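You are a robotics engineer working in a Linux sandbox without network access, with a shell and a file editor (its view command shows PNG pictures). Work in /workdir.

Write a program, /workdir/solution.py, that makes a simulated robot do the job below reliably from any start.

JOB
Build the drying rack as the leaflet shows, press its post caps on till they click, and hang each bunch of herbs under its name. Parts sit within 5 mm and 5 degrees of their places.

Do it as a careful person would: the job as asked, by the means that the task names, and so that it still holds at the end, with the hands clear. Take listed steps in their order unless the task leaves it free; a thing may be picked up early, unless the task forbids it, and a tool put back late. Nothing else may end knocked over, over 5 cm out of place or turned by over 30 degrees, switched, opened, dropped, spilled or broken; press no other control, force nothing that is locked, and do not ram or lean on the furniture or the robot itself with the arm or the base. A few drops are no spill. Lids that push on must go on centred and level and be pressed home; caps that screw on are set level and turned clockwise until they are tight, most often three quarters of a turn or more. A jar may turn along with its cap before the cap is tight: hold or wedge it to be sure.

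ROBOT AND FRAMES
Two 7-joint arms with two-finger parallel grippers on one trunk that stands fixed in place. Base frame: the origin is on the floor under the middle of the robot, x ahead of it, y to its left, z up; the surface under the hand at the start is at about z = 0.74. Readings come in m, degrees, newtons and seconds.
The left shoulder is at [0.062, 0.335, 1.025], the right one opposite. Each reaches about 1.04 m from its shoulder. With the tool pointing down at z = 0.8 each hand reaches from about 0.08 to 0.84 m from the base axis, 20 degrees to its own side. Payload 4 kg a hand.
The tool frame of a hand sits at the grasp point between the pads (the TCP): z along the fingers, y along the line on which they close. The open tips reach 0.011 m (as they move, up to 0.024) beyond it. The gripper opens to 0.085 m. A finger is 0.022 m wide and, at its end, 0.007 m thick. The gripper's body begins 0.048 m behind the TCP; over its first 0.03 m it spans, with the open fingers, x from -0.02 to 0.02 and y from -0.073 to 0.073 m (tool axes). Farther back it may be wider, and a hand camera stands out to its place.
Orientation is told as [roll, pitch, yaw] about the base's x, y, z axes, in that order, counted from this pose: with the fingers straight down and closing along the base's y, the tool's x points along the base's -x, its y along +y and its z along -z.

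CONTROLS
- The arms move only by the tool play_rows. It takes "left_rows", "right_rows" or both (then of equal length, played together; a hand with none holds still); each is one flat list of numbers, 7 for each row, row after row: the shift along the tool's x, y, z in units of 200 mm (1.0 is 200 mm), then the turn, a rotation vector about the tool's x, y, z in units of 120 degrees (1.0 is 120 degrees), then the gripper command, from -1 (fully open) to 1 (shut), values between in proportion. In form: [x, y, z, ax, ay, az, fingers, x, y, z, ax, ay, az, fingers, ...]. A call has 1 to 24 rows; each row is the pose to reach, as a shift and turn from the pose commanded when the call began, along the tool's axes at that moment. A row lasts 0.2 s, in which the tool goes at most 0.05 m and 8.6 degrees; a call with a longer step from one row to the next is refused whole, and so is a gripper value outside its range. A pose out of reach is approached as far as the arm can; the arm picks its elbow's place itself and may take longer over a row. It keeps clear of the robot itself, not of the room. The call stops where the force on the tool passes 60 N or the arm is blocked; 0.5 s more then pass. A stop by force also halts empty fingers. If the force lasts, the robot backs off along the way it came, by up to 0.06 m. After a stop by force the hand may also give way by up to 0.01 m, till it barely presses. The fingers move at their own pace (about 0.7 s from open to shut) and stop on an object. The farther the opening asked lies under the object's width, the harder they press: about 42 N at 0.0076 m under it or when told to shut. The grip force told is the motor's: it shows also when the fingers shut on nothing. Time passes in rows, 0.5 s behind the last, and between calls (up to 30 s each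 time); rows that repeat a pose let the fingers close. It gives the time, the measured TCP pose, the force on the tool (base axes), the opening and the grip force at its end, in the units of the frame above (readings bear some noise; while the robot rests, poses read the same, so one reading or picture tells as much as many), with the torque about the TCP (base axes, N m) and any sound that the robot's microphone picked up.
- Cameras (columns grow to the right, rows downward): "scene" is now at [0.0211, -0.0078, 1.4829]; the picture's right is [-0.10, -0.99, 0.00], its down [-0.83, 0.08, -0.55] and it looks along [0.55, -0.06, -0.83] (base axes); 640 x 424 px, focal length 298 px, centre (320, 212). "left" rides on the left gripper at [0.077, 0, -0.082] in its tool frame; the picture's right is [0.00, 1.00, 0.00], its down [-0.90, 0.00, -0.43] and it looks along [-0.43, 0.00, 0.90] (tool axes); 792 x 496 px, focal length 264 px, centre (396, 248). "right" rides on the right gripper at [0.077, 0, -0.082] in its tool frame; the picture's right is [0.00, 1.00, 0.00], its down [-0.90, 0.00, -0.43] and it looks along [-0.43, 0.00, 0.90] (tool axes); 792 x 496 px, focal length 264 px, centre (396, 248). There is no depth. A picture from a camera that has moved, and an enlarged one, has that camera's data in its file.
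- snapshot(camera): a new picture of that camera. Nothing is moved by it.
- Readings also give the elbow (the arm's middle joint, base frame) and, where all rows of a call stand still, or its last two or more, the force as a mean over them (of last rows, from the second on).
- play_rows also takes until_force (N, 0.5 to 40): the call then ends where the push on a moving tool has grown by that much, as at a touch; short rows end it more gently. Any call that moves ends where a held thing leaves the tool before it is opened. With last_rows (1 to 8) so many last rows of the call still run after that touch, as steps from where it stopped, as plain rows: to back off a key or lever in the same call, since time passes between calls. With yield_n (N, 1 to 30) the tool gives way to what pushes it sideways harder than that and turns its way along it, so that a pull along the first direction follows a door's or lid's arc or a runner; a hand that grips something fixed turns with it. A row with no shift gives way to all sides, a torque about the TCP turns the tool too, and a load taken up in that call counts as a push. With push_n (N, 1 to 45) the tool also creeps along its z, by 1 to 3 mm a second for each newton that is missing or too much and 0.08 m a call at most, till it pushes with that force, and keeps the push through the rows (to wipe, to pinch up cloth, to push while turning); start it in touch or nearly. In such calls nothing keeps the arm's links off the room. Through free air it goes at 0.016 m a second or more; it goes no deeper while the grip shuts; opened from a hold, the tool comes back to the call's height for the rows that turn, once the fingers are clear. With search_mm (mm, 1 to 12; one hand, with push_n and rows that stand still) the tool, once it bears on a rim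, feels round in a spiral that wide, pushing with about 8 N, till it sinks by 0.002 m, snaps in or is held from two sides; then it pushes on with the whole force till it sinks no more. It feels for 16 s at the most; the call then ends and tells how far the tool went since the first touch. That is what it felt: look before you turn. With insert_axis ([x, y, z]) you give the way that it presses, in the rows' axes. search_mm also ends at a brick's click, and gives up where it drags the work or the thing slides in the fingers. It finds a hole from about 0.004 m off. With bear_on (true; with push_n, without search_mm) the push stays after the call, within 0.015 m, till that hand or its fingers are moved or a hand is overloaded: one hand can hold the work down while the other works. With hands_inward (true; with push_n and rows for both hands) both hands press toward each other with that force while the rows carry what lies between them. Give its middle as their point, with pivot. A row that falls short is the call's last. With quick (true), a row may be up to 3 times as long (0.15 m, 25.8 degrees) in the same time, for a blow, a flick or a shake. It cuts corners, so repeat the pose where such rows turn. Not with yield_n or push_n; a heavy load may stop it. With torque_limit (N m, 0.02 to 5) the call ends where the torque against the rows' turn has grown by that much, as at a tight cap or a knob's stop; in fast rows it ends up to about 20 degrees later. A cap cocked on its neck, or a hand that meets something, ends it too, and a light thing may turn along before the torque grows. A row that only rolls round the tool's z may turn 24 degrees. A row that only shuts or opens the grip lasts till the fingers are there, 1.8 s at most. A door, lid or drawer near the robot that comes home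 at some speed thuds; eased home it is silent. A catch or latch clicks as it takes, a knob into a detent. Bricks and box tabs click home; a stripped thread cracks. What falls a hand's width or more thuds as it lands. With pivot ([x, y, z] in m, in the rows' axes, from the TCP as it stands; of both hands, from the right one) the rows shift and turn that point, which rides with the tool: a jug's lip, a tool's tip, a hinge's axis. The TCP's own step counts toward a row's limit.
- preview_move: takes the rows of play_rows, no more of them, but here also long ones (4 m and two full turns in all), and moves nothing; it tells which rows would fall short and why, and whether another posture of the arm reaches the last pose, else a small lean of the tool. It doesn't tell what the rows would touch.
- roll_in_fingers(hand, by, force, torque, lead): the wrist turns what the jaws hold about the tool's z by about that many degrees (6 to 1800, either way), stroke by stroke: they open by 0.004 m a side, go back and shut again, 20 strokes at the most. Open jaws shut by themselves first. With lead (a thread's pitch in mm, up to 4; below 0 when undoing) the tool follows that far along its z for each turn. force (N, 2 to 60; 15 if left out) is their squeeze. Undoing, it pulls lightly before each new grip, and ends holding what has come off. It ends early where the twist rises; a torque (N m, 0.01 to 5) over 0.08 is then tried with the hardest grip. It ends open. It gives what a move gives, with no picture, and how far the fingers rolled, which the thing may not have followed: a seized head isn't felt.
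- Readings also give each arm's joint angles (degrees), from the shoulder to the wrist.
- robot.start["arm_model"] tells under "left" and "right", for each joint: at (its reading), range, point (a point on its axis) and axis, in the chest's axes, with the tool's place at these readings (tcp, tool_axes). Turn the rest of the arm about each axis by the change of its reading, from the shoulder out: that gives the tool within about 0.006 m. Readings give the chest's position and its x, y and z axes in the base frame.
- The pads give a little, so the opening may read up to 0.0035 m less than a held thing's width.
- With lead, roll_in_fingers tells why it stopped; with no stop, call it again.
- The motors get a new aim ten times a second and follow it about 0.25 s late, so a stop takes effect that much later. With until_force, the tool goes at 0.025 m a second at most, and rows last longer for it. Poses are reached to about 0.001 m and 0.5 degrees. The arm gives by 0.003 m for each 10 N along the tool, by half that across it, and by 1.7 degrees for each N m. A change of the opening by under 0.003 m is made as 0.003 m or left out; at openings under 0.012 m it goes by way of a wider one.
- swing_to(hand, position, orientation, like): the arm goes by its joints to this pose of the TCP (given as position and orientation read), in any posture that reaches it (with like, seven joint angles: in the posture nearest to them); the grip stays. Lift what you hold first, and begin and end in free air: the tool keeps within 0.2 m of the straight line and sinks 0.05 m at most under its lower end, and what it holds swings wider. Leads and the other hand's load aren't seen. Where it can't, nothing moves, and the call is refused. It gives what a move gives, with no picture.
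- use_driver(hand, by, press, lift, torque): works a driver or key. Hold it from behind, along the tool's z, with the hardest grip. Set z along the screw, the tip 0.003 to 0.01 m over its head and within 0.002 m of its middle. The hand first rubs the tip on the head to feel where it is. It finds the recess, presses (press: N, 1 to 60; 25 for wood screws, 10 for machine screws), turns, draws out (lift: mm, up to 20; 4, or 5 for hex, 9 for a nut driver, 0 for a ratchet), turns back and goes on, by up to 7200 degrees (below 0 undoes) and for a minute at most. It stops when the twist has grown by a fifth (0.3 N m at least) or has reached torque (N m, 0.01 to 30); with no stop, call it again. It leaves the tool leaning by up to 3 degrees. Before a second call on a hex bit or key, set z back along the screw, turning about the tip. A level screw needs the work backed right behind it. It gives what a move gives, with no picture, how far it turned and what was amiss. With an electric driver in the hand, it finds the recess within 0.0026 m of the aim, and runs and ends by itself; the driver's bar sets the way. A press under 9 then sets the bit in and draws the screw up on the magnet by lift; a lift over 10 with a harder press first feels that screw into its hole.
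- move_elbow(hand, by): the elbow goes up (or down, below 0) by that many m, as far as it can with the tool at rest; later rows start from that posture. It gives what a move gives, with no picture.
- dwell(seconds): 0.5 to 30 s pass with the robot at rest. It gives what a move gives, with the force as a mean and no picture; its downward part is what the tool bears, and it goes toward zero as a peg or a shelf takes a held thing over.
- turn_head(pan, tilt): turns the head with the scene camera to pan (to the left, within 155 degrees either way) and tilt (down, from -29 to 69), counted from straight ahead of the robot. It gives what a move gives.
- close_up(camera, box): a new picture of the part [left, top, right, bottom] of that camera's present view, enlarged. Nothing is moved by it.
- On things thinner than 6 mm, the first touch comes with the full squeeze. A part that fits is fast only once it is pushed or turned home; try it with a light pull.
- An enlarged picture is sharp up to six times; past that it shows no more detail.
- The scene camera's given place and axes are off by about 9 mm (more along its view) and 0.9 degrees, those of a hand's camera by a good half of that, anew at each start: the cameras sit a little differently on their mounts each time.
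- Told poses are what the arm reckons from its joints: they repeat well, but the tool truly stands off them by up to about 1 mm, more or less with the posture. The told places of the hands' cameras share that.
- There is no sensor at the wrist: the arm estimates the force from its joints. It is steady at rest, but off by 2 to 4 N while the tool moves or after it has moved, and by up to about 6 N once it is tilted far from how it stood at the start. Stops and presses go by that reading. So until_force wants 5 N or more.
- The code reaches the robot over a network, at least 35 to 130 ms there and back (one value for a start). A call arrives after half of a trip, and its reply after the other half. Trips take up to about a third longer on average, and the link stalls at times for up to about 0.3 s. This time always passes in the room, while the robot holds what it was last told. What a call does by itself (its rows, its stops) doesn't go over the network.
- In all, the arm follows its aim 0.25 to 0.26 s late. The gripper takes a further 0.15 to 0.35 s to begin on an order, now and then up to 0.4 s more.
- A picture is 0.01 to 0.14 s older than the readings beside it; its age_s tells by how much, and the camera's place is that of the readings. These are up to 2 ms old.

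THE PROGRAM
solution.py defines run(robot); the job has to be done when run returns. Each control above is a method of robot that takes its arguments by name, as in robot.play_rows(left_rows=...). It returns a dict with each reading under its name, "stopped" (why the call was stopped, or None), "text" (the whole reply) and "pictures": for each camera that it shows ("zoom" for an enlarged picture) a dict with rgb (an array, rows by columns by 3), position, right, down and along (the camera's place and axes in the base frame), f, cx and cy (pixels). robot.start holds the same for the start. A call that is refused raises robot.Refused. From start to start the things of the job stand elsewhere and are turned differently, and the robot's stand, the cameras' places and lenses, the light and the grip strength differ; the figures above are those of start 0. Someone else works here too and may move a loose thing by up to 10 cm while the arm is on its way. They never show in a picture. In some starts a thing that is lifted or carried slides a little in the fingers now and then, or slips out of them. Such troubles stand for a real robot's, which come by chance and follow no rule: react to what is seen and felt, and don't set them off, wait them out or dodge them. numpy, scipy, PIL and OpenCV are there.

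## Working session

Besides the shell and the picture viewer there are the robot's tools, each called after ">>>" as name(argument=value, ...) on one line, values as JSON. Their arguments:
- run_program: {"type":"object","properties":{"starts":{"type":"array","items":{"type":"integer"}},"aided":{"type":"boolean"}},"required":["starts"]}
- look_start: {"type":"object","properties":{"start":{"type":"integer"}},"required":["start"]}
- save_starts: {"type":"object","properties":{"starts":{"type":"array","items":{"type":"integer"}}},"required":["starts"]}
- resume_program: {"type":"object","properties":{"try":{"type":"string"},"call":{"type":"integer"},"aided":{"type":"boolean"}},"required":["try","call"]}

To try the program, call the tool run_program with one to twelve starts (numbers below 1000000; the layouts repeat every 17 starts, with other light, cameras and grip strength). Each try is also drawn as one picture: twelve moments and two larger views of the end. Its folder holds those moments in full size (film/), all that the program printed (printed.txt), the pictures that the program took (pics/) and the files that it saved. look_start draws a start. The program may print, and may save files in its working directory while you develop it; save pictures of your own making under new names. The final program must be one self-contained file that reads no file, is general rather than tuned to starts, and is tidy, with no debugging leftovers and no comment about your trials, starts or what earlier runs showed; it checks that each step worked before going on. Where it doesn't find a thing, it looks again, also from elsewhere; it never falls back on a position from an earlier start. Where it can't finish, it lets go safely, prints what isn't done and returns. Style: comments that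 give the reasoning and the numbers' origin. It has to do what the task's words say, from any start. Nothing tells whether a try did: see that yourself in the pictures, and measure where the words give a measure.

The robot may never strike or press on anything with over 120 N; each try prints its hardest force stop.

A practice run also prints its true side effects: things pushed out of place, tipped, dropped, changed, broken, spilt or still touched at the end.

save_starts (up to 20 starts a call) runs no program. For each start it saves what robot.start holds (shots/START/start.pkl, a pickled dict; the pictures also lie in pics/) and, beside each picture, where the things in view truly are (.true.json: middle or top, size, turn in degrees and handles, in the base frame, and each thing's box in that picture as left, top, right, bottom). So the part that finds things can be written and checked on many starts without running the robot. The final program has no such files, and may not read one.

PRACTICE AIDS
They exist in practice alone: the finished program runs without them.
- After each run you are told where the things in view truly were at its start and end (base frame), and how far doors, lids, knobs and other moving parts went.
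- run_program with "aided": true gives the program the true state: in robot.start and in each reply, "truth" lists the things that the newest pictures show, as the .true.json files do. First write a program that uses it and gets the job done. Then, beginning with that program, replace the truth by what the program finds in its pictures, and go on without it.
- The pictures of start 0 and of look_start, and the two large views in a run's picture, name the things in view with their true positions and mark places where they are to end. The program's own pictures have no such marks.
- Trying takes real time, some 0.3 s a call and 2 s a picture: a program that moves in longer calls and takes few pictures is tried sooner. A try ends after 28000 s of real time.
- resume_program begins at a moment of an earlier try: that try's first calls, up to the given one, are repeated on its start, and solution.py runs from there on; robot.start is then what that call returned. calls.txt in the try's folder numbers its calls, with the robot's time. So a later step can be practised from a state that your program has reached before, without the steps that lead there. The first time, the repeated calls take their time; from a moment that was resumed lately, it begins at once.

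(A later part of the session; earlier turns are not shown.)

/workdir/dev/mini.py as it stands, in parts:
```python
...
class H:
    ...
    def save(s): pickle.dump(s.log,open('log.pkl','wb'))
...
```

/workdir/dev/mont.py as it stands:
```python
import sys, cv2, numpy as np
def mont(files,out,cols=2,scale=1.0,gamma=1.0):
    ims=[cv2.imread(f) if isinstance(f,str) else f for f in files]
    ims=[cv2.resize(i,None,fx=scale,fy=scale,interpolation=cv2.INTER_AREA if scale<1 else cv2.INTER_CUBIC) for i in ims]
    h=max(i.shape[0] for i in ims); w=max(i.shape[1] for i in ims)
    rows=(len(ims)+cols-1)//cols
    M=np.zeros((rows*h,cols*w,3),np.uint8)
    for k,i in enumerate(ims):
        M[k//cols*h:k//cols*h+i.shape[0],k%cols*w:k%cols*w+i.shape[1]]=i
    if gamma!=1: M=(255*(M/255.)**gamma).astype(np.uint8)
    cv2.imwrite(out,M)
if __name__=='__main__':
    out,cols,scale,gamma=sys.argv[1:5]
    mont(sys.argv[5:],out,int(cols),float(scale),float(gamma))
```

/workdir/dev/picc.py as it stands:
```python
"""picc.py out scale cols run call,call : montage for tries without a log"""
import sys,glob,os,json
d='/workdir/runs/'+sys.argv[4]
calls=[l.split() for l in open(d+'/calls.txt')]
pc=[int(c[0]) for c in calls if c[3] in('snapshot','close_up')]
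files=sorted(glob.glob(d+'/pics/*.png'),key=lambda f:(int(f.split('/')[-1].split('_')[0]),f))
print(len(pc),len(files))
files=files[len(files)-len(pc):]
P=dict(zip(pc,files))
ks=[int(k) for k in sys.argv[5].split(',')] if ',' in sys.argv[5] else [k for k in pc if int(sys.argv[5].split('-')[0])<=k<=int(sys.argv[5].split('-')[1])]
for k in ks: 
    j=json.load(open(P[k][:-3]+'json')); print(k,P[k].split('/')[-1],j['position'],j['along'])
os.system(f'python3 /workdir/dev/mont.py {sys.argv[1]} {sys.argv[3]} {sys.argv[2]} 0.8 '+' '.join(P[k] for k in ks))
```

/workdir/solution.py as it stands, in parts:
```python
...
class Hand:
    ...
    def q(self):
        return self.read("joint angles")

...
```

View /workdir/pics/end051_a.png

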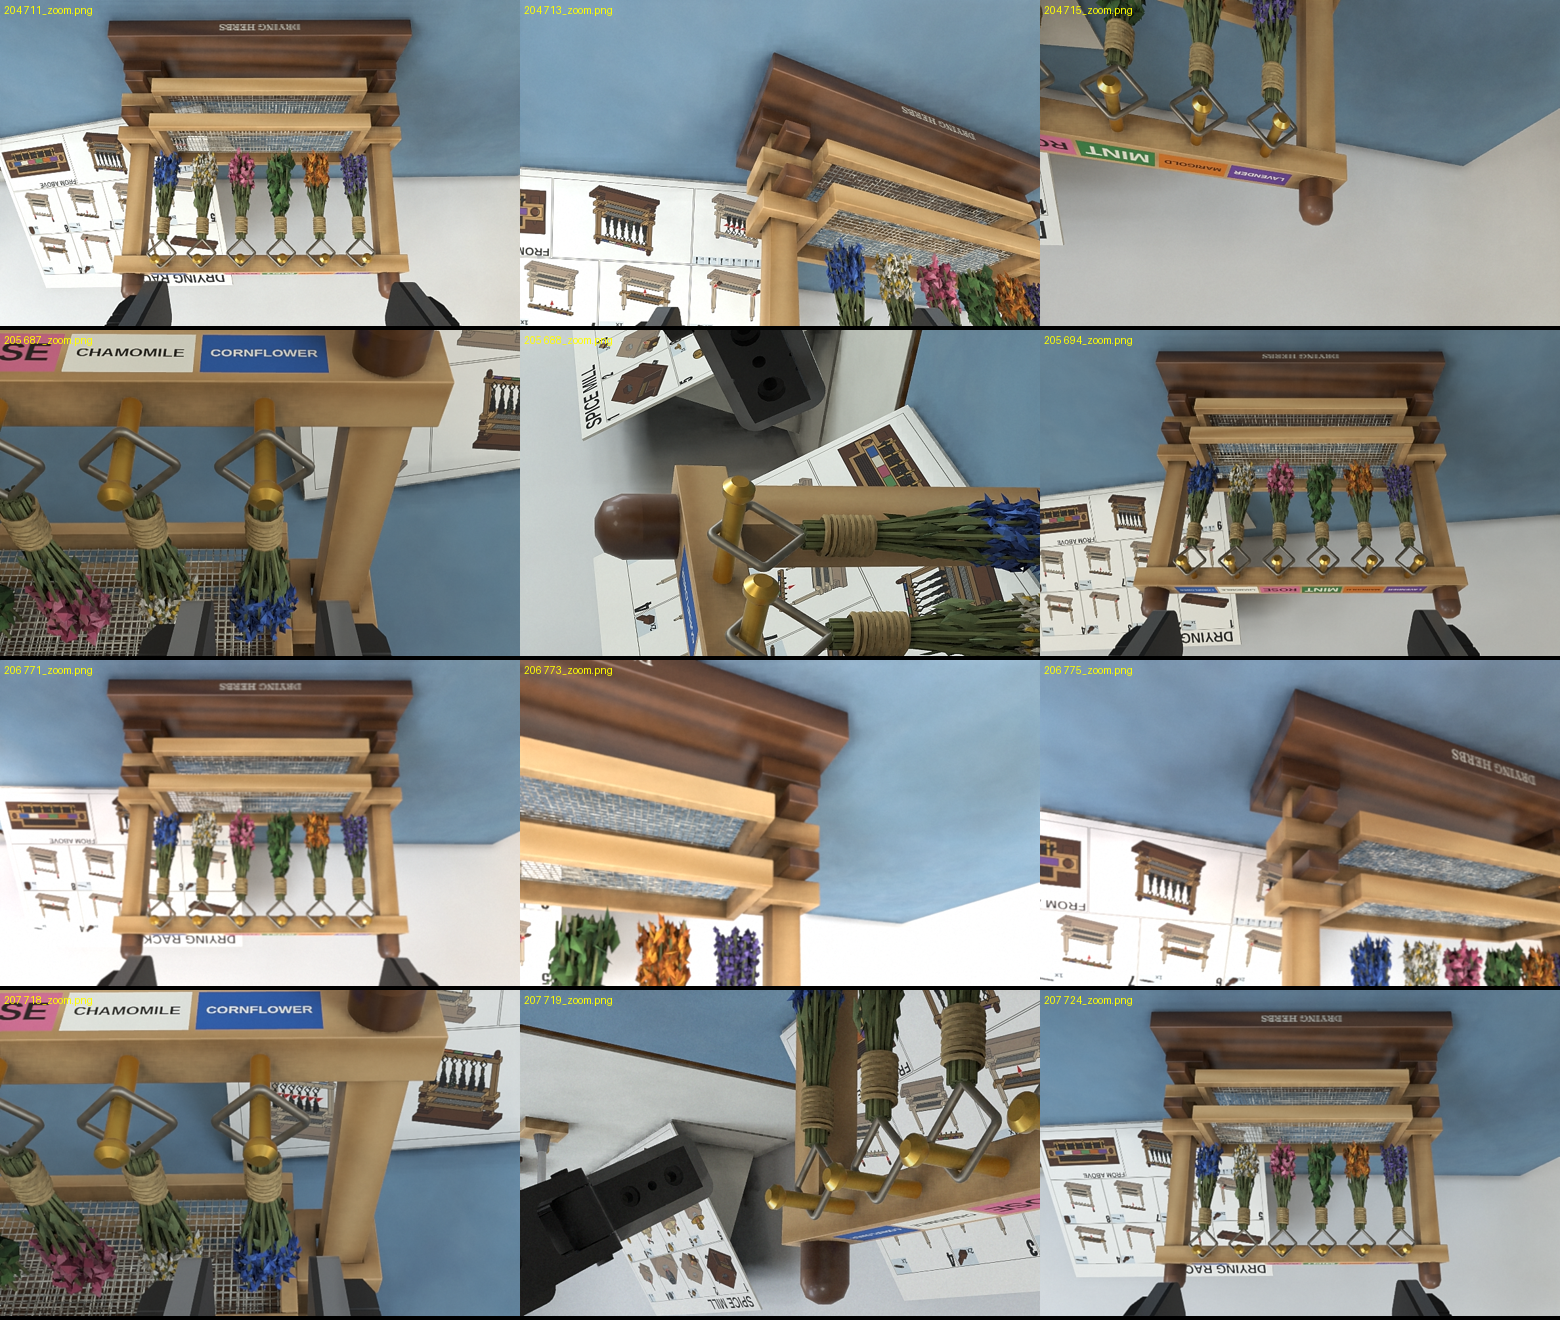

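View /workdir/pics/end051_b.png

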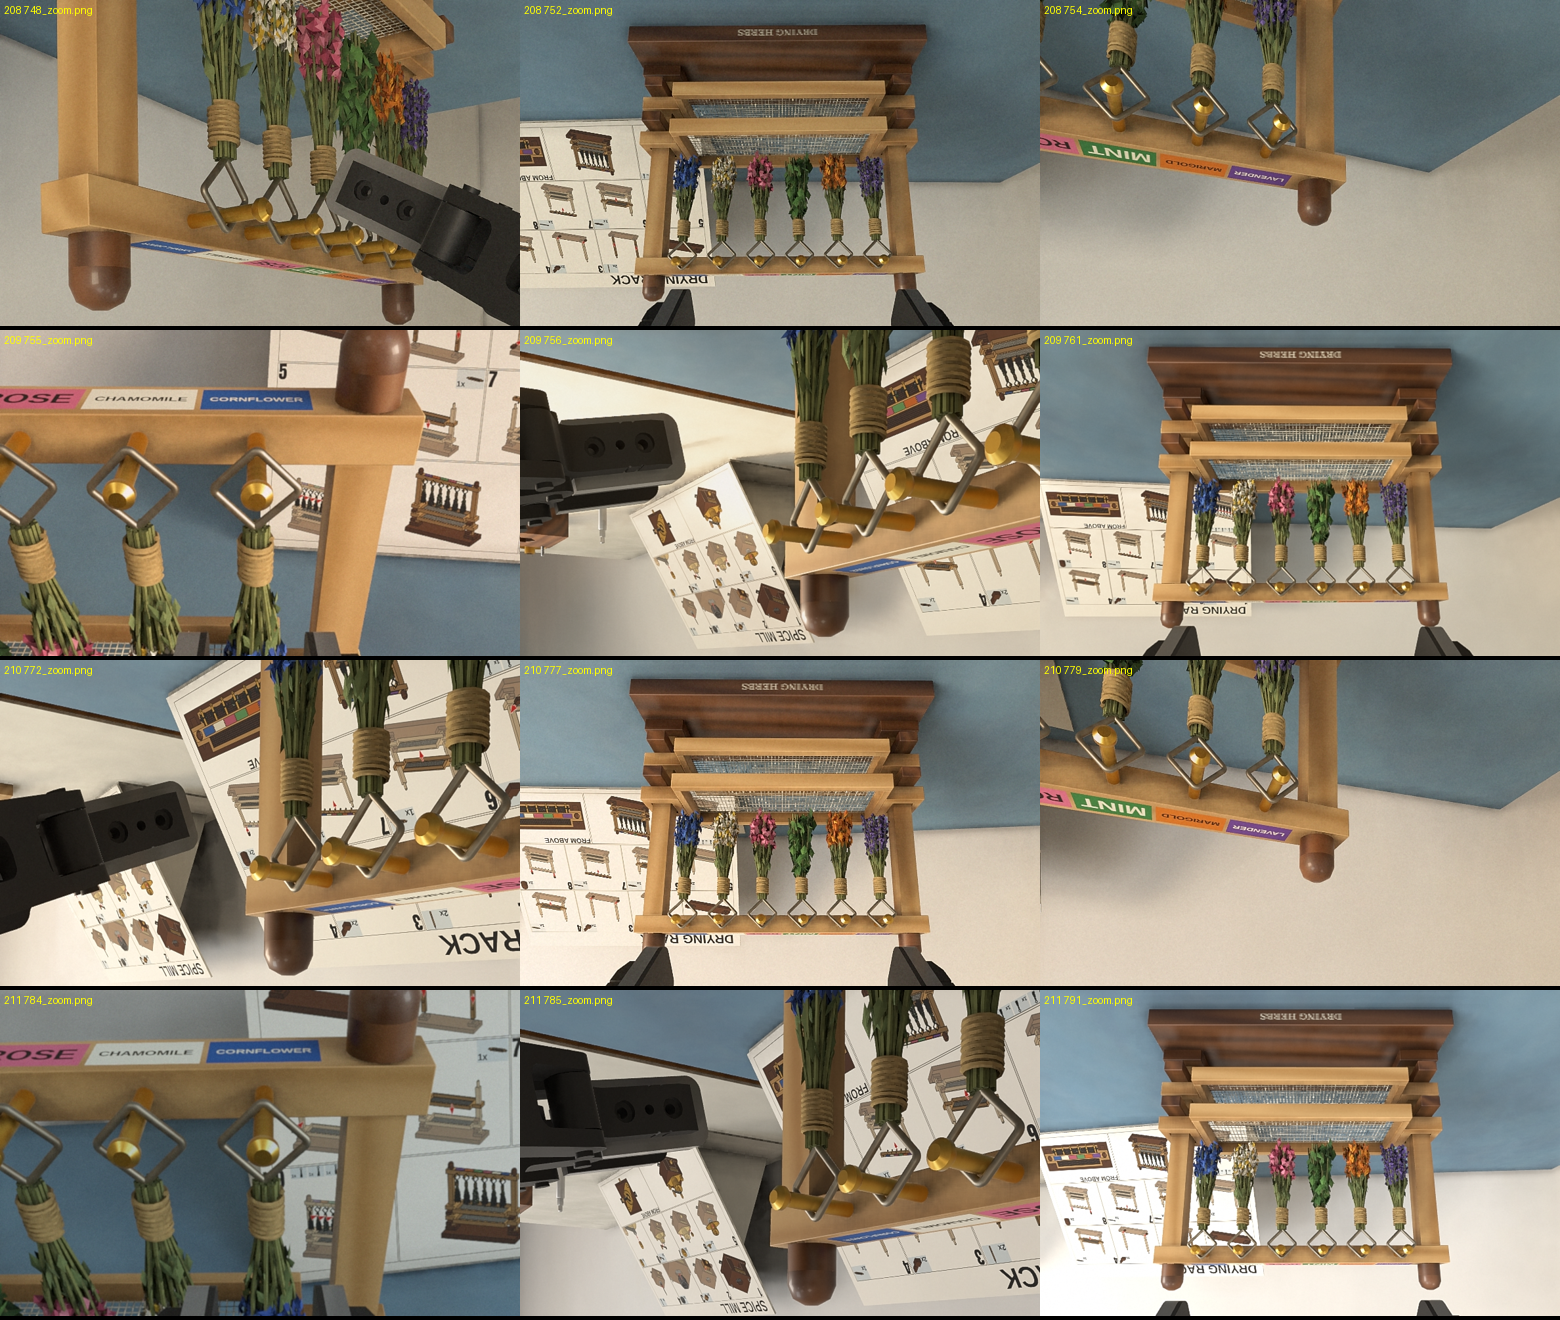

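View /workdir/pics/end051_c.png

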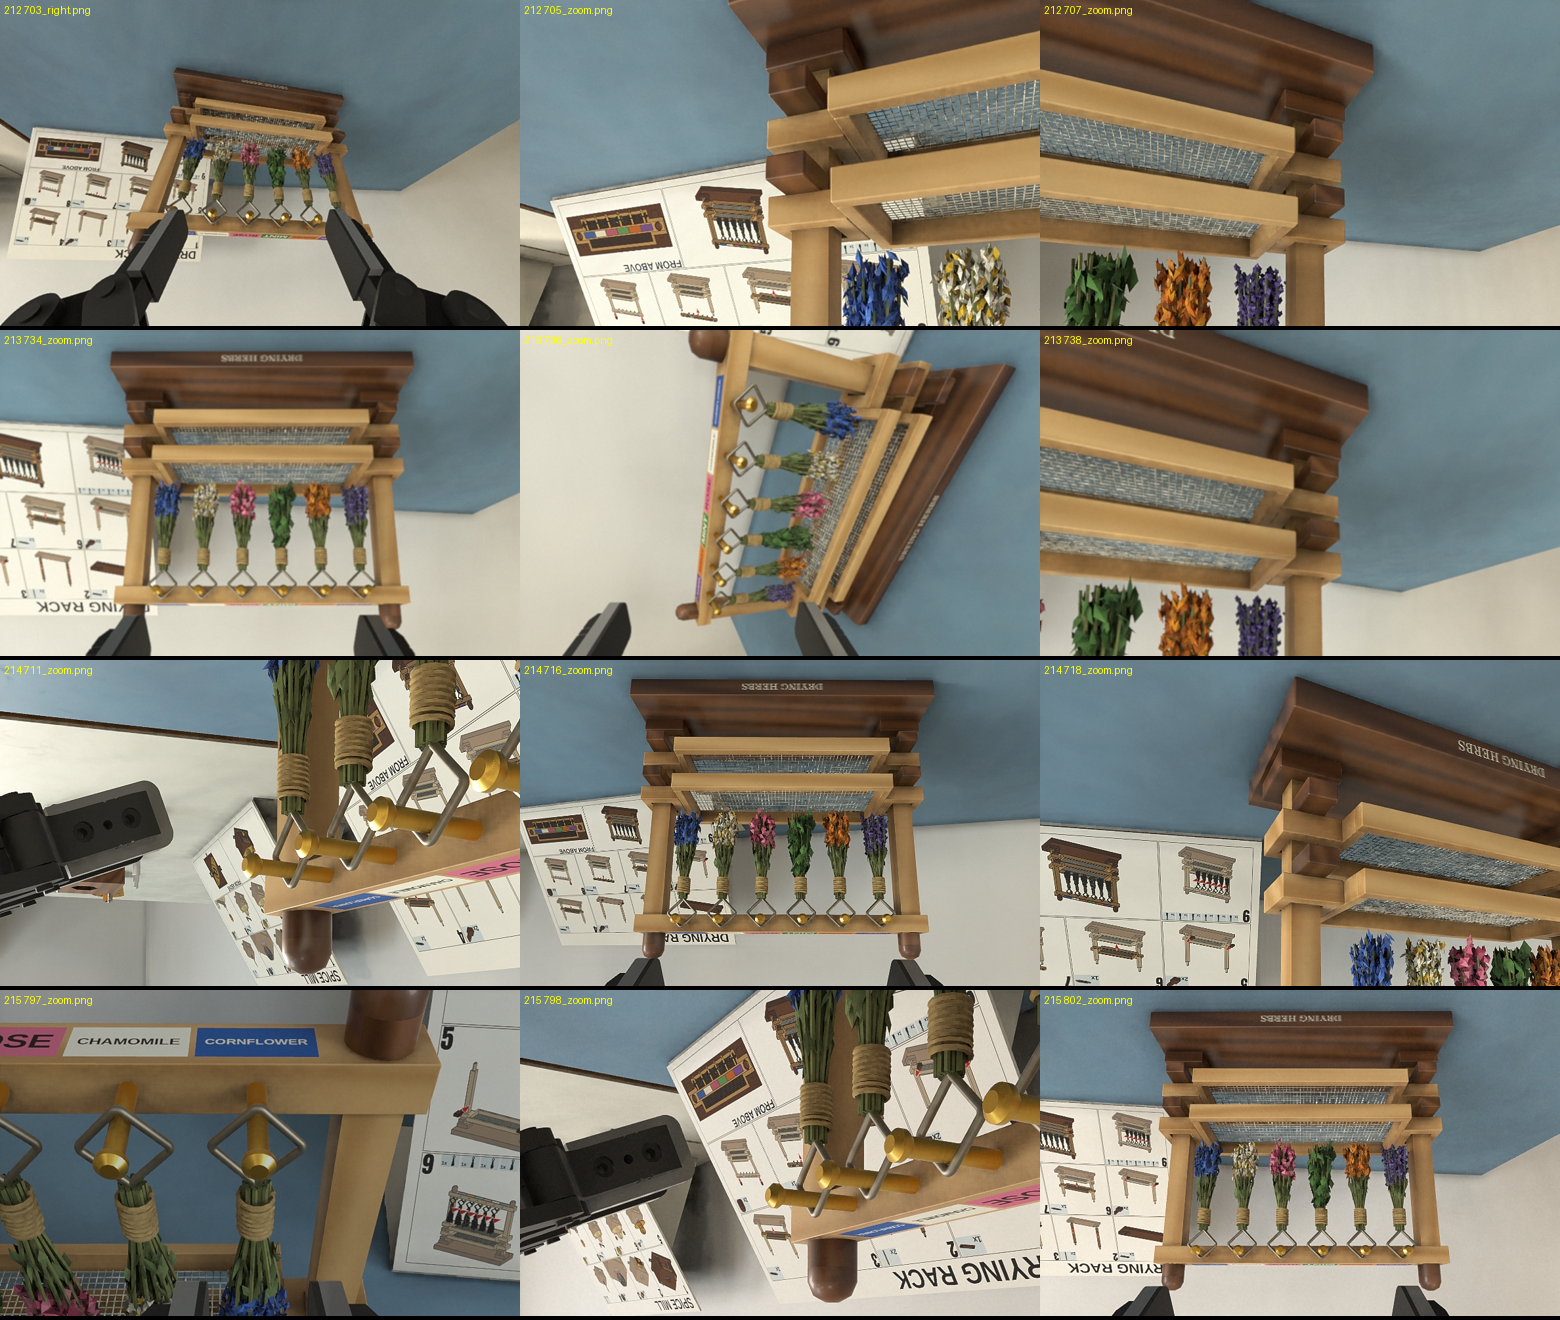

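```bash
cd /workdir; cmp solution.py runs/051_start204/solution.py && echo same; cat runs/051_start204/printed.txt | cut -c1-200
cat > /tmp/tol.py <<'E'
import numpy as np
# end truth copied from the run's reply: base, posts, screens, keys, bunches (lavender..cornflower), rail : x y turn
D={
204:"0.609 -0.067 -91|0.606 -0.201 89,0.612 0.069 89|0.609 -0.067 -92,0.61 -0.067 -91|0.607 0.069 -92,0.607 0.069 -92,0.602 -0.201 -91,0.602 -0.201 -91|0.583 0.032 -91,0.582 -0.007 -91,0.58 -0.046 -91,0.579 -0.085 -91,0.58 -0.124 -92,0.579 -0.163 -91|0.59 -0.066 -91",
205:"0.575 -0.055 -98|0.555 -0.188 82,0.595 0.079 -98|0.576 -0.055 -98,0.575 -0.054 82|0.551 -0.188 -99,0.59 0.08 -99,0.59 0.08 -99,0.551 -0.188 -98|0.561 0.046 -98,0.555 0.007 -98,0.549 -0.031 -98,0.544 -0.07 -98,0.538 -0.109 -99,0.532 -0.147 -99|0.556 -0.052 -98",
206:"0.629 0.038 -89|0.63 -0.097 91,0.626 0.173 91|0.63 0.039 91,0.629 0.038 -89|0.626 -0.097 -89,0.622 0.173 -89,0.626 -0.097 -89,0.622 0.173 -89|0.599 0.135 -89,0.599 0.096 -89,0.6 0.057 -89,0.601 0.018 -89,0.601 -0.021 -90,0.602 -0.059 -89|0.61 0.038 -89",
207:"0.622 -0.048 -88|0.626 -0.183 92,0.618 0.087 92|0.623 -0.047 -88,0.623 -0.047 -88|0.621 -0.183 -89,0.613 0.088 -88,0.613 0.087 -88,0.621 -0.183 -88|0.59 0.048 -88,0.592 0.009 -88,0.593 -0.029 -88,0.594 -0.068 -88,0.595 -0.107 -89,0.597 -0.146 -88|0.603 -0.049 -88",
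208:"0.6 -0.088 -88|0.604 -0.223 92,0.595 0.047 92|0.6 -0.088 92,0.598 -0.087 -88|0.591 0.047 -88,0.599 -0.223 -88,0.591 0.047 -88,0.599 -0.223 -88|0.568 0.009 -88,0.569 -0.03 -88,0.571 -0.069 -88,0.571 -0.108 -88,0.573 -0.147 -88,0.574 -0.186 -89|0.581 -0.088 -88",
209:"0.631 0.025 -86|0.62 0.159 94,0.64 -0.11 94|0.631 0.024 -86,0.631 0.025 -86|0.616 0.159 -86,0.616 0.159 -86,0.636 -0.11 -85,0.636 -0.11 -85|0.594 0.12 -86,0.598 0.081 -86,0.601 0.042 -86,0.604 0.003 -86,0.606 -0.036 -86,0.609 -0.075 -85|0.612 0.023 -86",
210:"0.626 -0.048 -96|0.612 -0.182 84,0.641 0.086 -96|0.626 -0.048 -96,0.627 -0.048 -96|0.607 -0.182 -96,0.636 0.087 -97,0.607 -0.182 -96,0.636 0.087 -96|0.608 0.052 -96,0.604 0.013 84,0.6 -0.026 -96,0.596 -0.065 -96,0.591 -0.103 -95,0.587 -0.142 -96|0.608 -0.046 -96",
211:"0.652 -0.002 -94|0.642 -0.137 -94,0.662 0.133 86|0.652 -0.002 -95,0.652 -0.002 -94|0.657 0.133 -94,0.637 -0.136 -95,0.637 -0.137 -94,0.657 0.133 -95|0.631 0.098 -94,0.628 0.059 -94,0.625 0.02 -94,0.622 -0.019 -94,0.62 -0.058 -94,0.616 -0.096 -94|0.633 0.0 -94",
212:"0.577 0.044 -96|0.563 -0.091 84,0.59 0.178 84|0.578 0.045 84,0.578 0.043 -96|0.585 0.179 -96,0.559 -0.09 -96,0.559 -0.09 -95,0.585 0.179 -96|0.557 0.144 -95,0.553 0.105 -95,0.551 0.066 -96,0.546 0.027 -95,0.542 -0.012 -96,0.539 -0.051 -95|0.558 0.046 -96",
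213:"0.644 0.006 -83|0.661 -0.127 97,0.628 0.14 97|0.646 0.006 -83,0.645 0.007 -83|0.623 0.14 -83,0.656 -0.128 -83,0.656 -0.128 -82,0.623 0.139 -83|0.604 0.1 -83,0.608 0.061 -83,0.614 0.022 -83,0.619 -0.016 -83,0.623 -0.055 -83,0.627 -0.094 -83|0.625 0.004 -83",
214:"0.627 -0.044 -100|0.604 -0.177 80,0.651 0.089 80|0.627 -0.044 -100,0.627 -0.044 -100|0.646 0.09 -100,0.599 -0.177 -99,0.599 -0.177 -100,0.646 0.09 -101|0.616 0.056 -100,0.609 0.018 -100,0.602 -0.02 -100,0.596 -0.059 -100,0.589 -0.097 -100,0.582 -0.136 -100|0.608 -0.041 -100",
215:"0.619 0.039 -84|0.605 0.173 96,0.633 -0.095 96|0.619 0.038 96,0.618 0.038 96|0.6 0.173 -84,0.629 -0.096 -84,0.6 0.173 -84,0.629 -0.096 -84|0.58 0.134 -84,0.584 0.095 -84,0.588 0.056 -84,0.592 0.017 -84,0.595 -0.022 -84,0.6 -0.06 -85|0.6 0.038 -84"}
for s,t in D.items():
    g=[np.array([list(map(float,p.split())) for p in q.split(',')]) for q in t.split('|')]
    b=g[0][0]; a=np.radians(b[2]); R=np.array([[np.cos(a),np.sin(a)],[-np.sin(a),np.cos(a)]])
    L=[(q[:,:2]-b[:2])@R.T*1000 for q in g]
    want=[None,np.c_[np.sign(L[1][:,0])*135,[0,0]],np.zeros((2,2)),np.c_[np.sign(L[3][:,0])*135,[-4.5]*4],np.c_[(np.arange(6)-2.5)*39,[-28.5]*6],np.array([[0,-19]])]
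    print(s,[round(float(np.linalg.norm(L[i]-want[i],axis=1).max()),1) for i in range(1,6)],'deg',max(abs((q[:,2]-b[2]+90)%180-90).max() for q in g))
E
python3 /tmp/tol.py
python3 - <<'E'
import glob
from PIL import Image, ImageDraw
f=sorted(glob.glob('/workdir/runs/051_start212/pics/*.png'),key=lambda f:(int(f.split('/')[-1].split('_')[0]),f))[-12:]
W,H=390,248
M=Image.new('RGB',(W*4,H*3))
for i,p in enumerate(f):
    im=Image.open(p).convert('RGB'); im.thumbnail((W,H)); ImageDraw.Draw(im).text((4,4),p.split('/')[-1],fill='yellow'); M.paste(im,((i%4)*W,(i//4)*H))
M.save('/workdir/pics/end051_212.png')
E
grep -n -i -E "start [0-9]|trial|debug|earlier run|open\(|pickle|imwrite|truth" solution.py | head; sed -n 1,40p solution.py
```

```text
same
The rack is built and the herbs are hung.
204 [1.2, 1.0, 1.0, 1.5, 0.7] deg 1.0
205 [1.4, 1.0, 1.0, 1.3, 0.4] deg 1.0
206 [1.4, 1.4, 0.9, 1.0, 0.3] deg 1.0
207 [0.7, 1.4, 1.3, 0.7, 0.3] deg 1.0
208 [0.7, 2.2, 1.2, 1.3, 0.7] deg 1.0
209 [1.7, 1.0, 1.2, 1.8, 0.7] deg 1.0
210 [0.9, 1.0, 0.5, 0.7, 0.9] deg 1.0
211 [0.7, 0.0, 1.3, 1.5, 0.7] deg 1.0
212 [1.1, 1.4, 1.7, 1.8, 0.1] deg 1.0
213 [1.1, 2.0, 0.6, 1.2, 0.3] deg 1.0
214 [0.6, 0.0, 0.8, 1.0, 0.4] deg 1.0
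215 [0.3, 1.4, 0.5, 1.8, 1.0] deg 1.0
"""Builds the herb drying rack and hangs the bunches on it.

The leaflet's steps are: two posts into the base, two keys and a screen on them, two more keys and
the second screen, the rail, both caps (pressed till they click), and each bunch on the peg under
its label. All that is known beforehand is the shapes of the parts and how they go together.

- Seeing: the parts are found by their colour against the table, and placed to about a millimetre
  by fitting their edges to the hands' pictures, along with the errors of the cameras themselves.
- Moving: the program has its own model of the arms, and plans its ways round all that it has seen.
- Building: the base is slid to where both arms reach it. One hand offers a part while the other
  one's camera looks on, and each push is checked in pictures before the next.
- Mishaps: a failed check raises Trouble, and the next step is chosen from how things then stand.

Lengths are in m and angles in degrees, unless said otherwise.
"""
import copy
import itertools
from collections import Counter, namedtuple
from contextlib import suppress

import cv2
import numpy as np
from scipy.ndimage import binary_dilation, binary_fill_holes, binary_opening, distance_transform_edt, label
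from scipy.optimize import linear_sum_assignment
from scipy.sparse import csr_matrix
from scipy.sparse.csgraph import dijkstra
from scipy.spatial.distance import cdist
from scipy.spatial.transform import Rotation

MM = 0.001
X, Y, Z = np.eye(3)


# ---------------------------------------------------------------- poses (4 x 4 matrices)

def pose(p=(0, 0, 0), R=np.eye(3)):
    T = np.eye(4)
    T[:3, :3], T[:3, 3] = R, p
    return T
```

View /workdir/pics/end051_212.png

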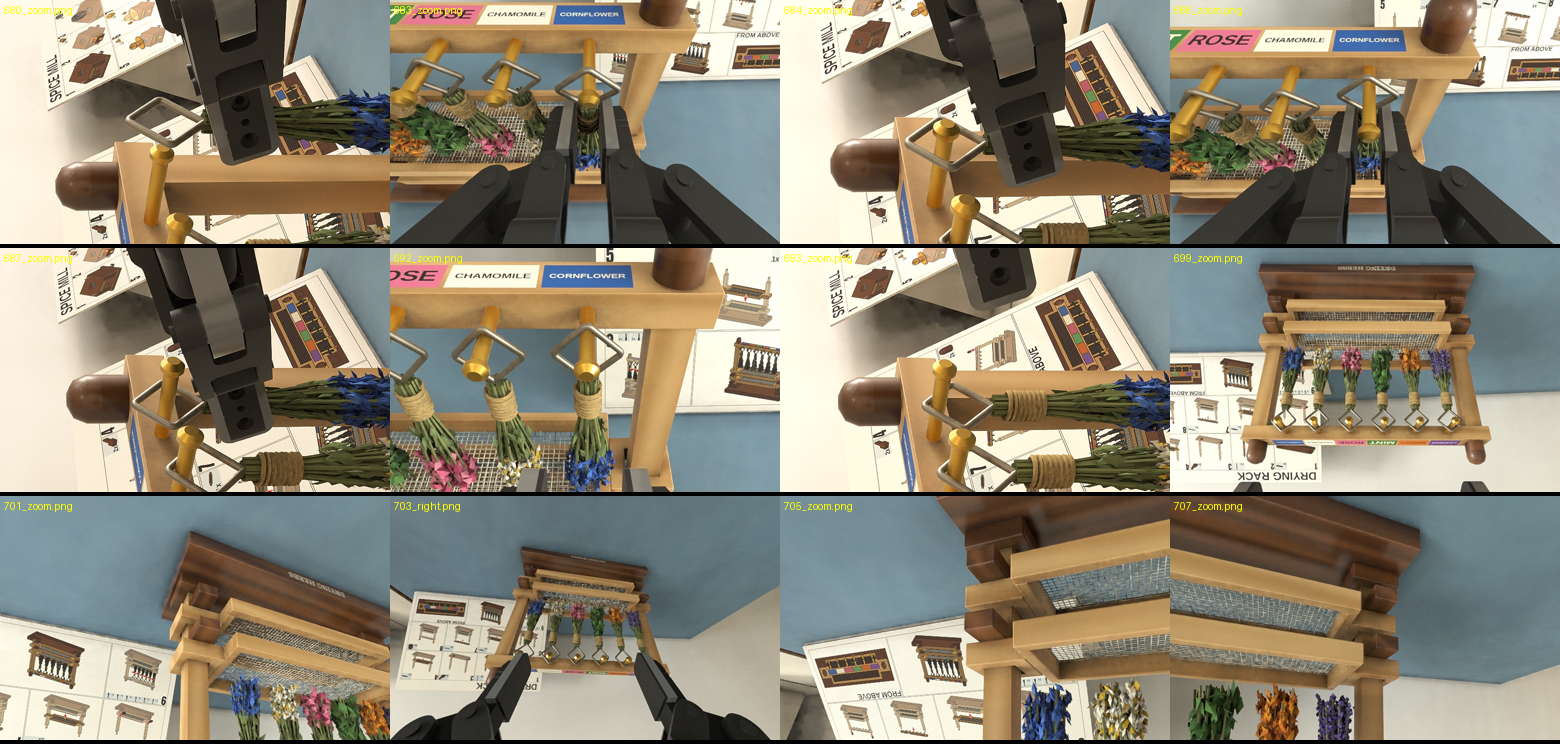

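```bash
cd /workdir; python3 - <<'E'
import glob
from PIL import Image, ImageDraw
ss=[206,208,209,210,211,215]
W,H=300,190
for name,part in (('d',ss[:3]),('e',ss[3:])):
    M=Image.new('RGB',(W*6,H*6))
    for r,s in enumerate(part):
        for i,p in enumerate(sorted(glob.glob(f'runs/051_start{s}/film/*.png'))):
            im=Image.open(p).convert('RGB'); w,h=im.size
            im=im.crop((int(w*.2),int(h*.2),int(w*.85),int(h*.8))).resize((W,H))
            ImageDraw.Draw(im).text((4,4),f'{s} {p.split("/")[-1]}',fill='red'); M.paste(im,((i%6)*W,(2*r+i//6)*H))
    M.save(f'pics/end051_{name}.png')
E
awk '$2>150 && $2<300 && ($4=="snapshot"||$4=="close_up"){printf "%s(%s) ",$1,$2}' runs/051_start210/calls.txt
```

```text
45(152.3) 49(159.2) 56(177.6) 59(185.5) 63(194.7) 70(213.6) 71(213.8) 72(213.8) 75(219.5) 76(219.6) 80(226.3) 81(226.4) 83(231.4) 84(231.5) 87(236.6) 88(236.7) 95(252.7) 99(262.6) 106(282.1) 107(282.2) 108(282.2) 111(287.9) 112(288.0) 115(293.9) 116(293.9) 118(298.6) 119(298.7) 
```

View /workdir/pics/end051_d.png

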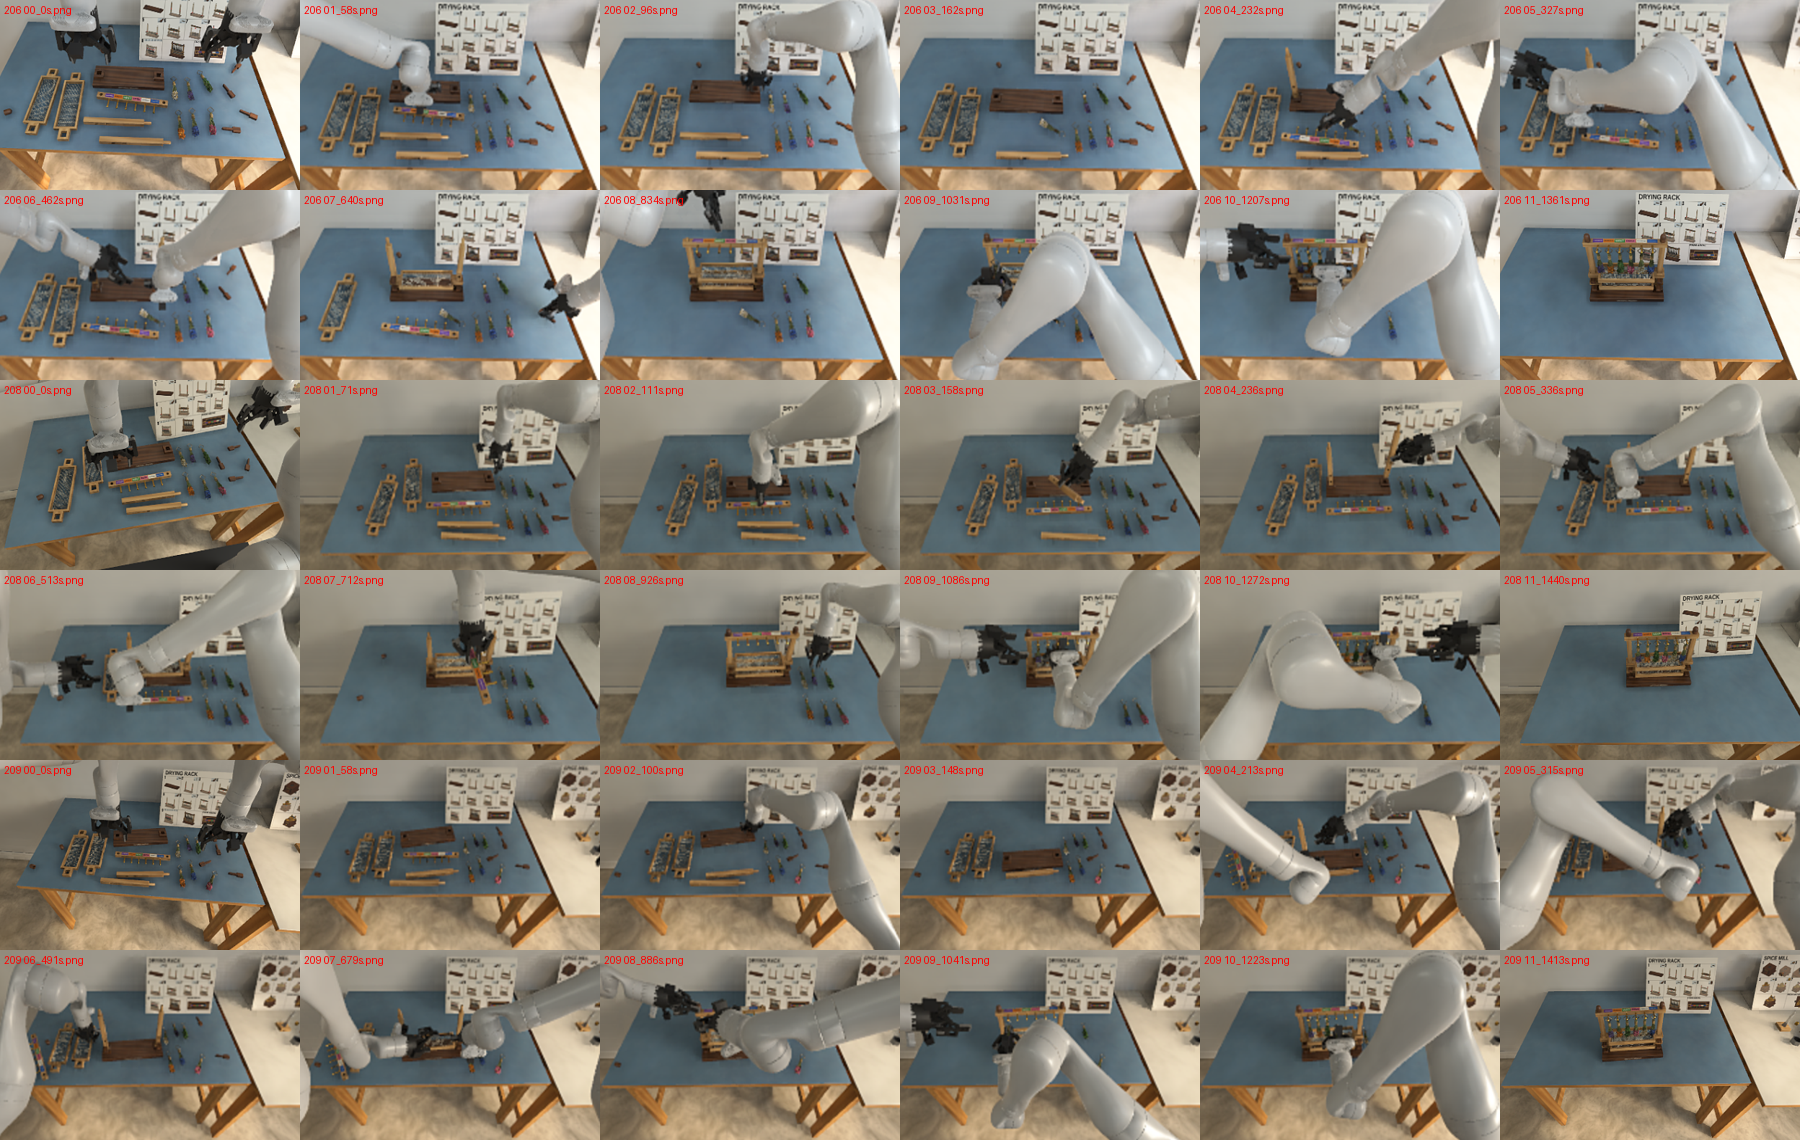

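View /workdir/pics/end051_e.png

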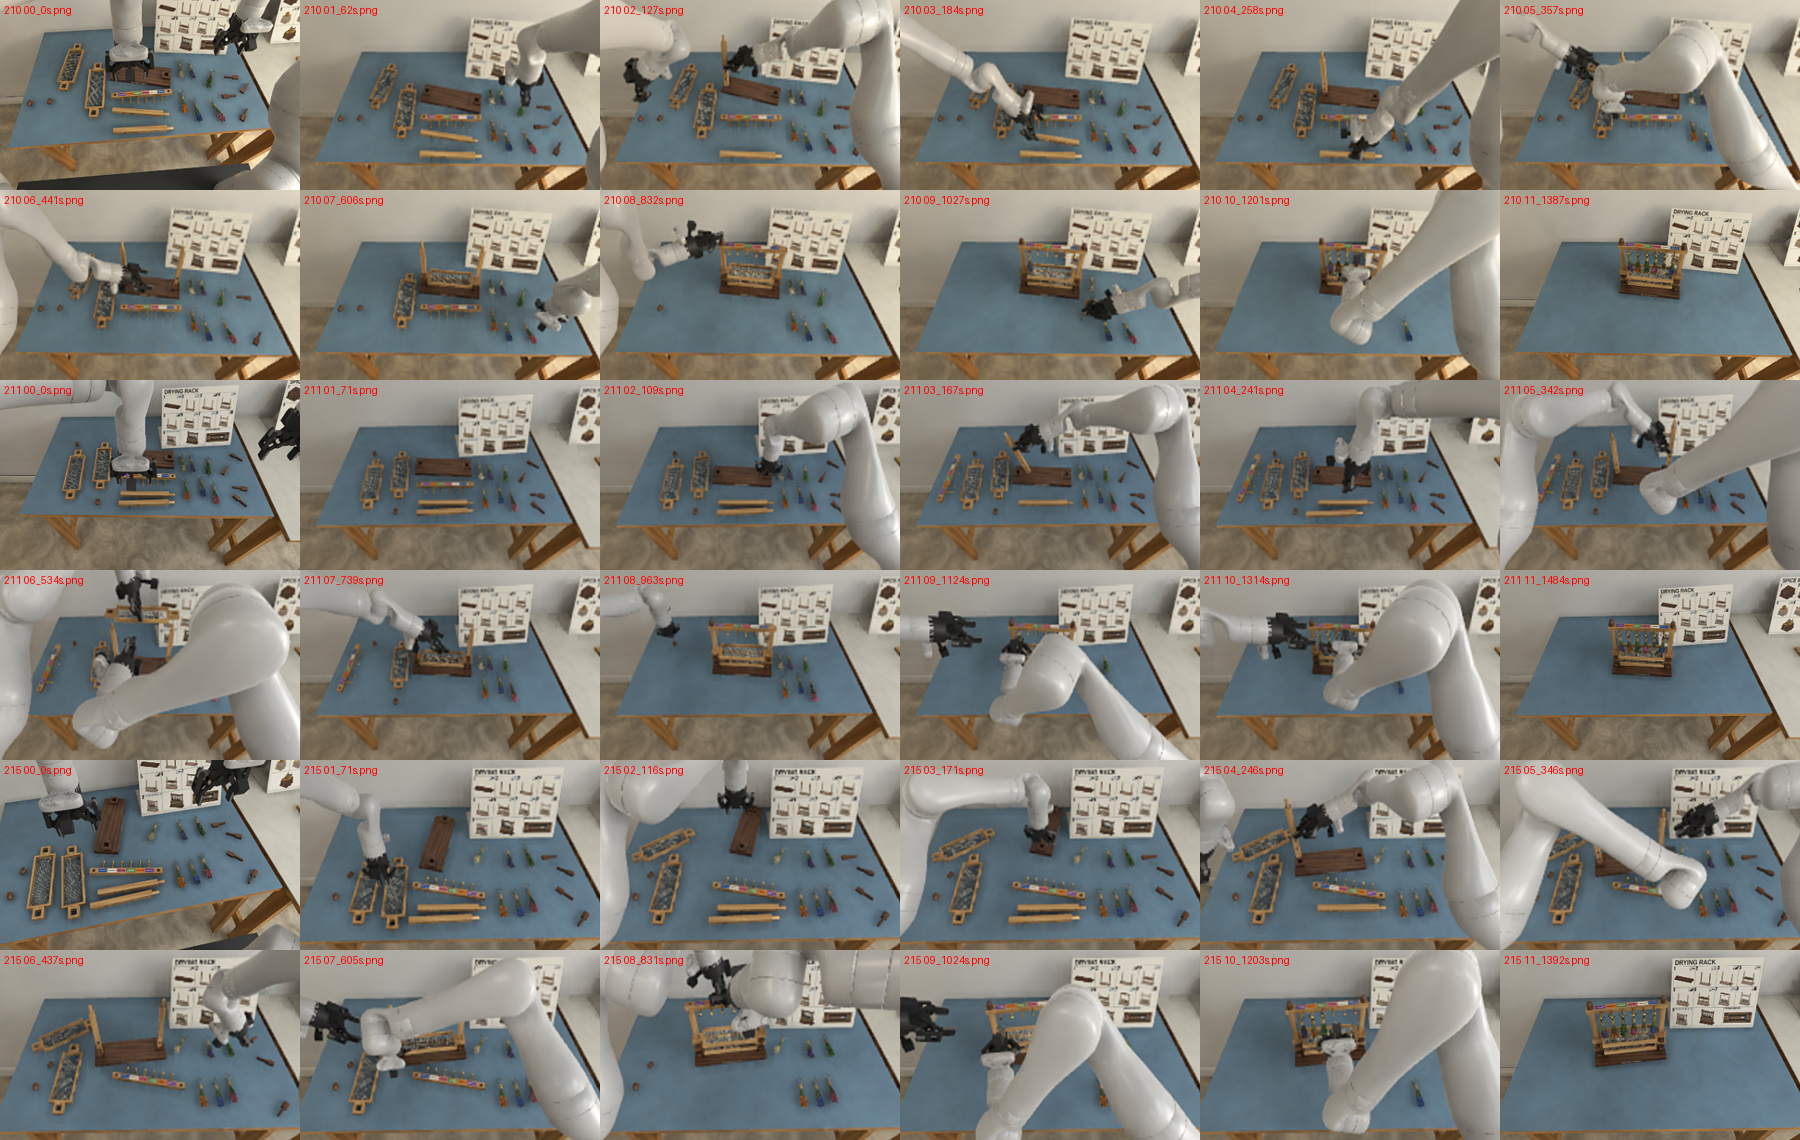

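```bash
cd /workdir; awk '$2>115 && $2<190{printf "%s:%s:%s ",$1,$2,$4}' runs/051_start210/calls.txt; echo; awk '$2>150 && $2<260{printf "%s:%s:%s ",$1,$2,$4}' runs/051_start211/calls.txt; echo
a=$(awk '$2>118{print $1;exit}' runs/051_start210/calls.txt); b=$(awk '$2>180{print $1;exit}' runs/051_start210/calls.txt); python3 dev/picc.py pics/m210.png 0.45 4 051_start210 $a-$b >/dev/null
a=$(awk '$2>155{print $1;exit}' runs/051_start211/calls.txt); b=$(awk '$2>245{print $1;exit}' runs/051_start211/calls.txt); python3 dev/picc.py pics/m211.png 0.45 4 051_start211 $a-$b > /dev/null; ls -la pics/m21*.png
```

```text
35:127.2:play_rows 36:130.9:play_rows 37:135.3:play_rows 38:137.8:play_rows 39:140.6:play_rows 40:141.8:play_rows 41:143.9:play_rows 42:144.0:snapshot 43:150.9:play_rows 44:152.2:play_rows 45:152.3:close_up 46:154.8:play_rows 47:157.4:play_rows 48:159.1:play_rows 49:159.2:close_up 50:161.6:play_rows 51:162.7:play_rows 52:165.1:play_rows 53:168.9:play_rows 54:173.4:play_rows 55:177.5:play_rows 56:177.6:snapshot 57:183.9:play_rows 58:185.4:play_rows 59:185.5:snapshot 
52:151.9:play_rows 53:154.7:play_rows 54:156.0:play_rows 55:158.2:play_rows 56:158.3:snapshot 57:161.8:play_rows 58:166.8:play_rows 59:171.1:play_rows 60:175.1:play_rows 61:176.6:play_rows 62:176.7:snapshot 63:176.9:snapshot 64:177.1:close_up 65:182.0:play_rows 66:183.2:play_rows 67:184.3:play_rows 68:184.4:snapshot 69:184.6:close_up 70:188.7:play_rows 71:192.9:play_rows 72:197.0:play_rows 73:198.2:play_rows 74:202.3:play_rows 75:206.1:play_rows 76:206.3:snapshot 77:206.5:snapshot 78:206.6:close_up 79:209.9:play_rows 80:214.5:play_rows 81:218.3:play_rows 82:222.1:play_rows 83:225.8:play_rows 84:228.6:play_rows 85:231.4:play_rows 86:233.1:play_rows 87:235.3:play_rows 88:235.5:snapshot 89:241.2:play_rows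 90:242.8:play_rows 91:242.9:snapshot 92:247.3:play_rows 93:249.0:play_rows 94:249.2:snapshot 95:254.6:play_rows 96:257.2:play_rows 97:259.1:play_rows 98:259.2:snapshot 
-rw-r--r-- 1 agent agent  510058 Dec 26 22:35 pics/m210.png
-rw-r--r-- 1 agent agent 1269367 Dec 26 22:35 pics/m211.png
```

View /workdir/pics/m210.png

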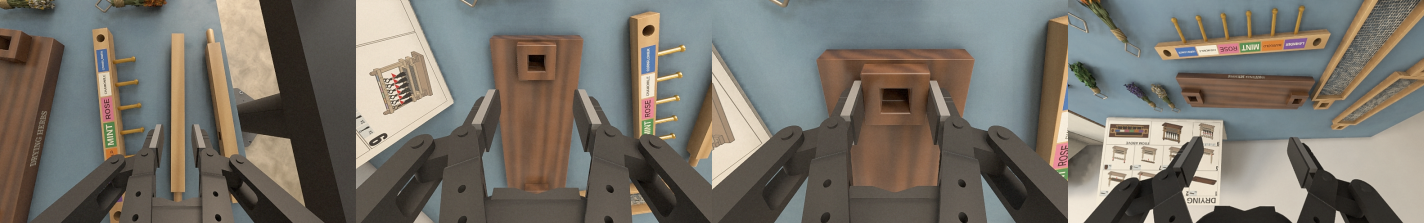

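View /workdir/pics/m211.png

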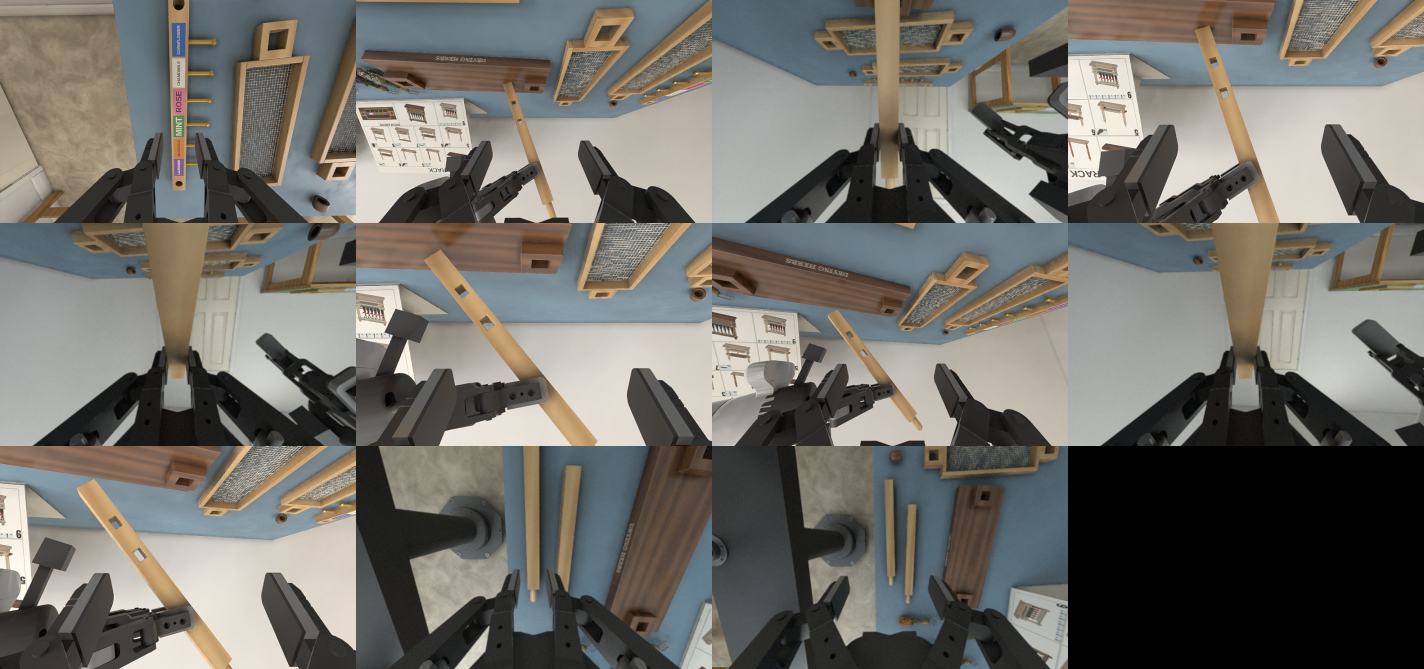

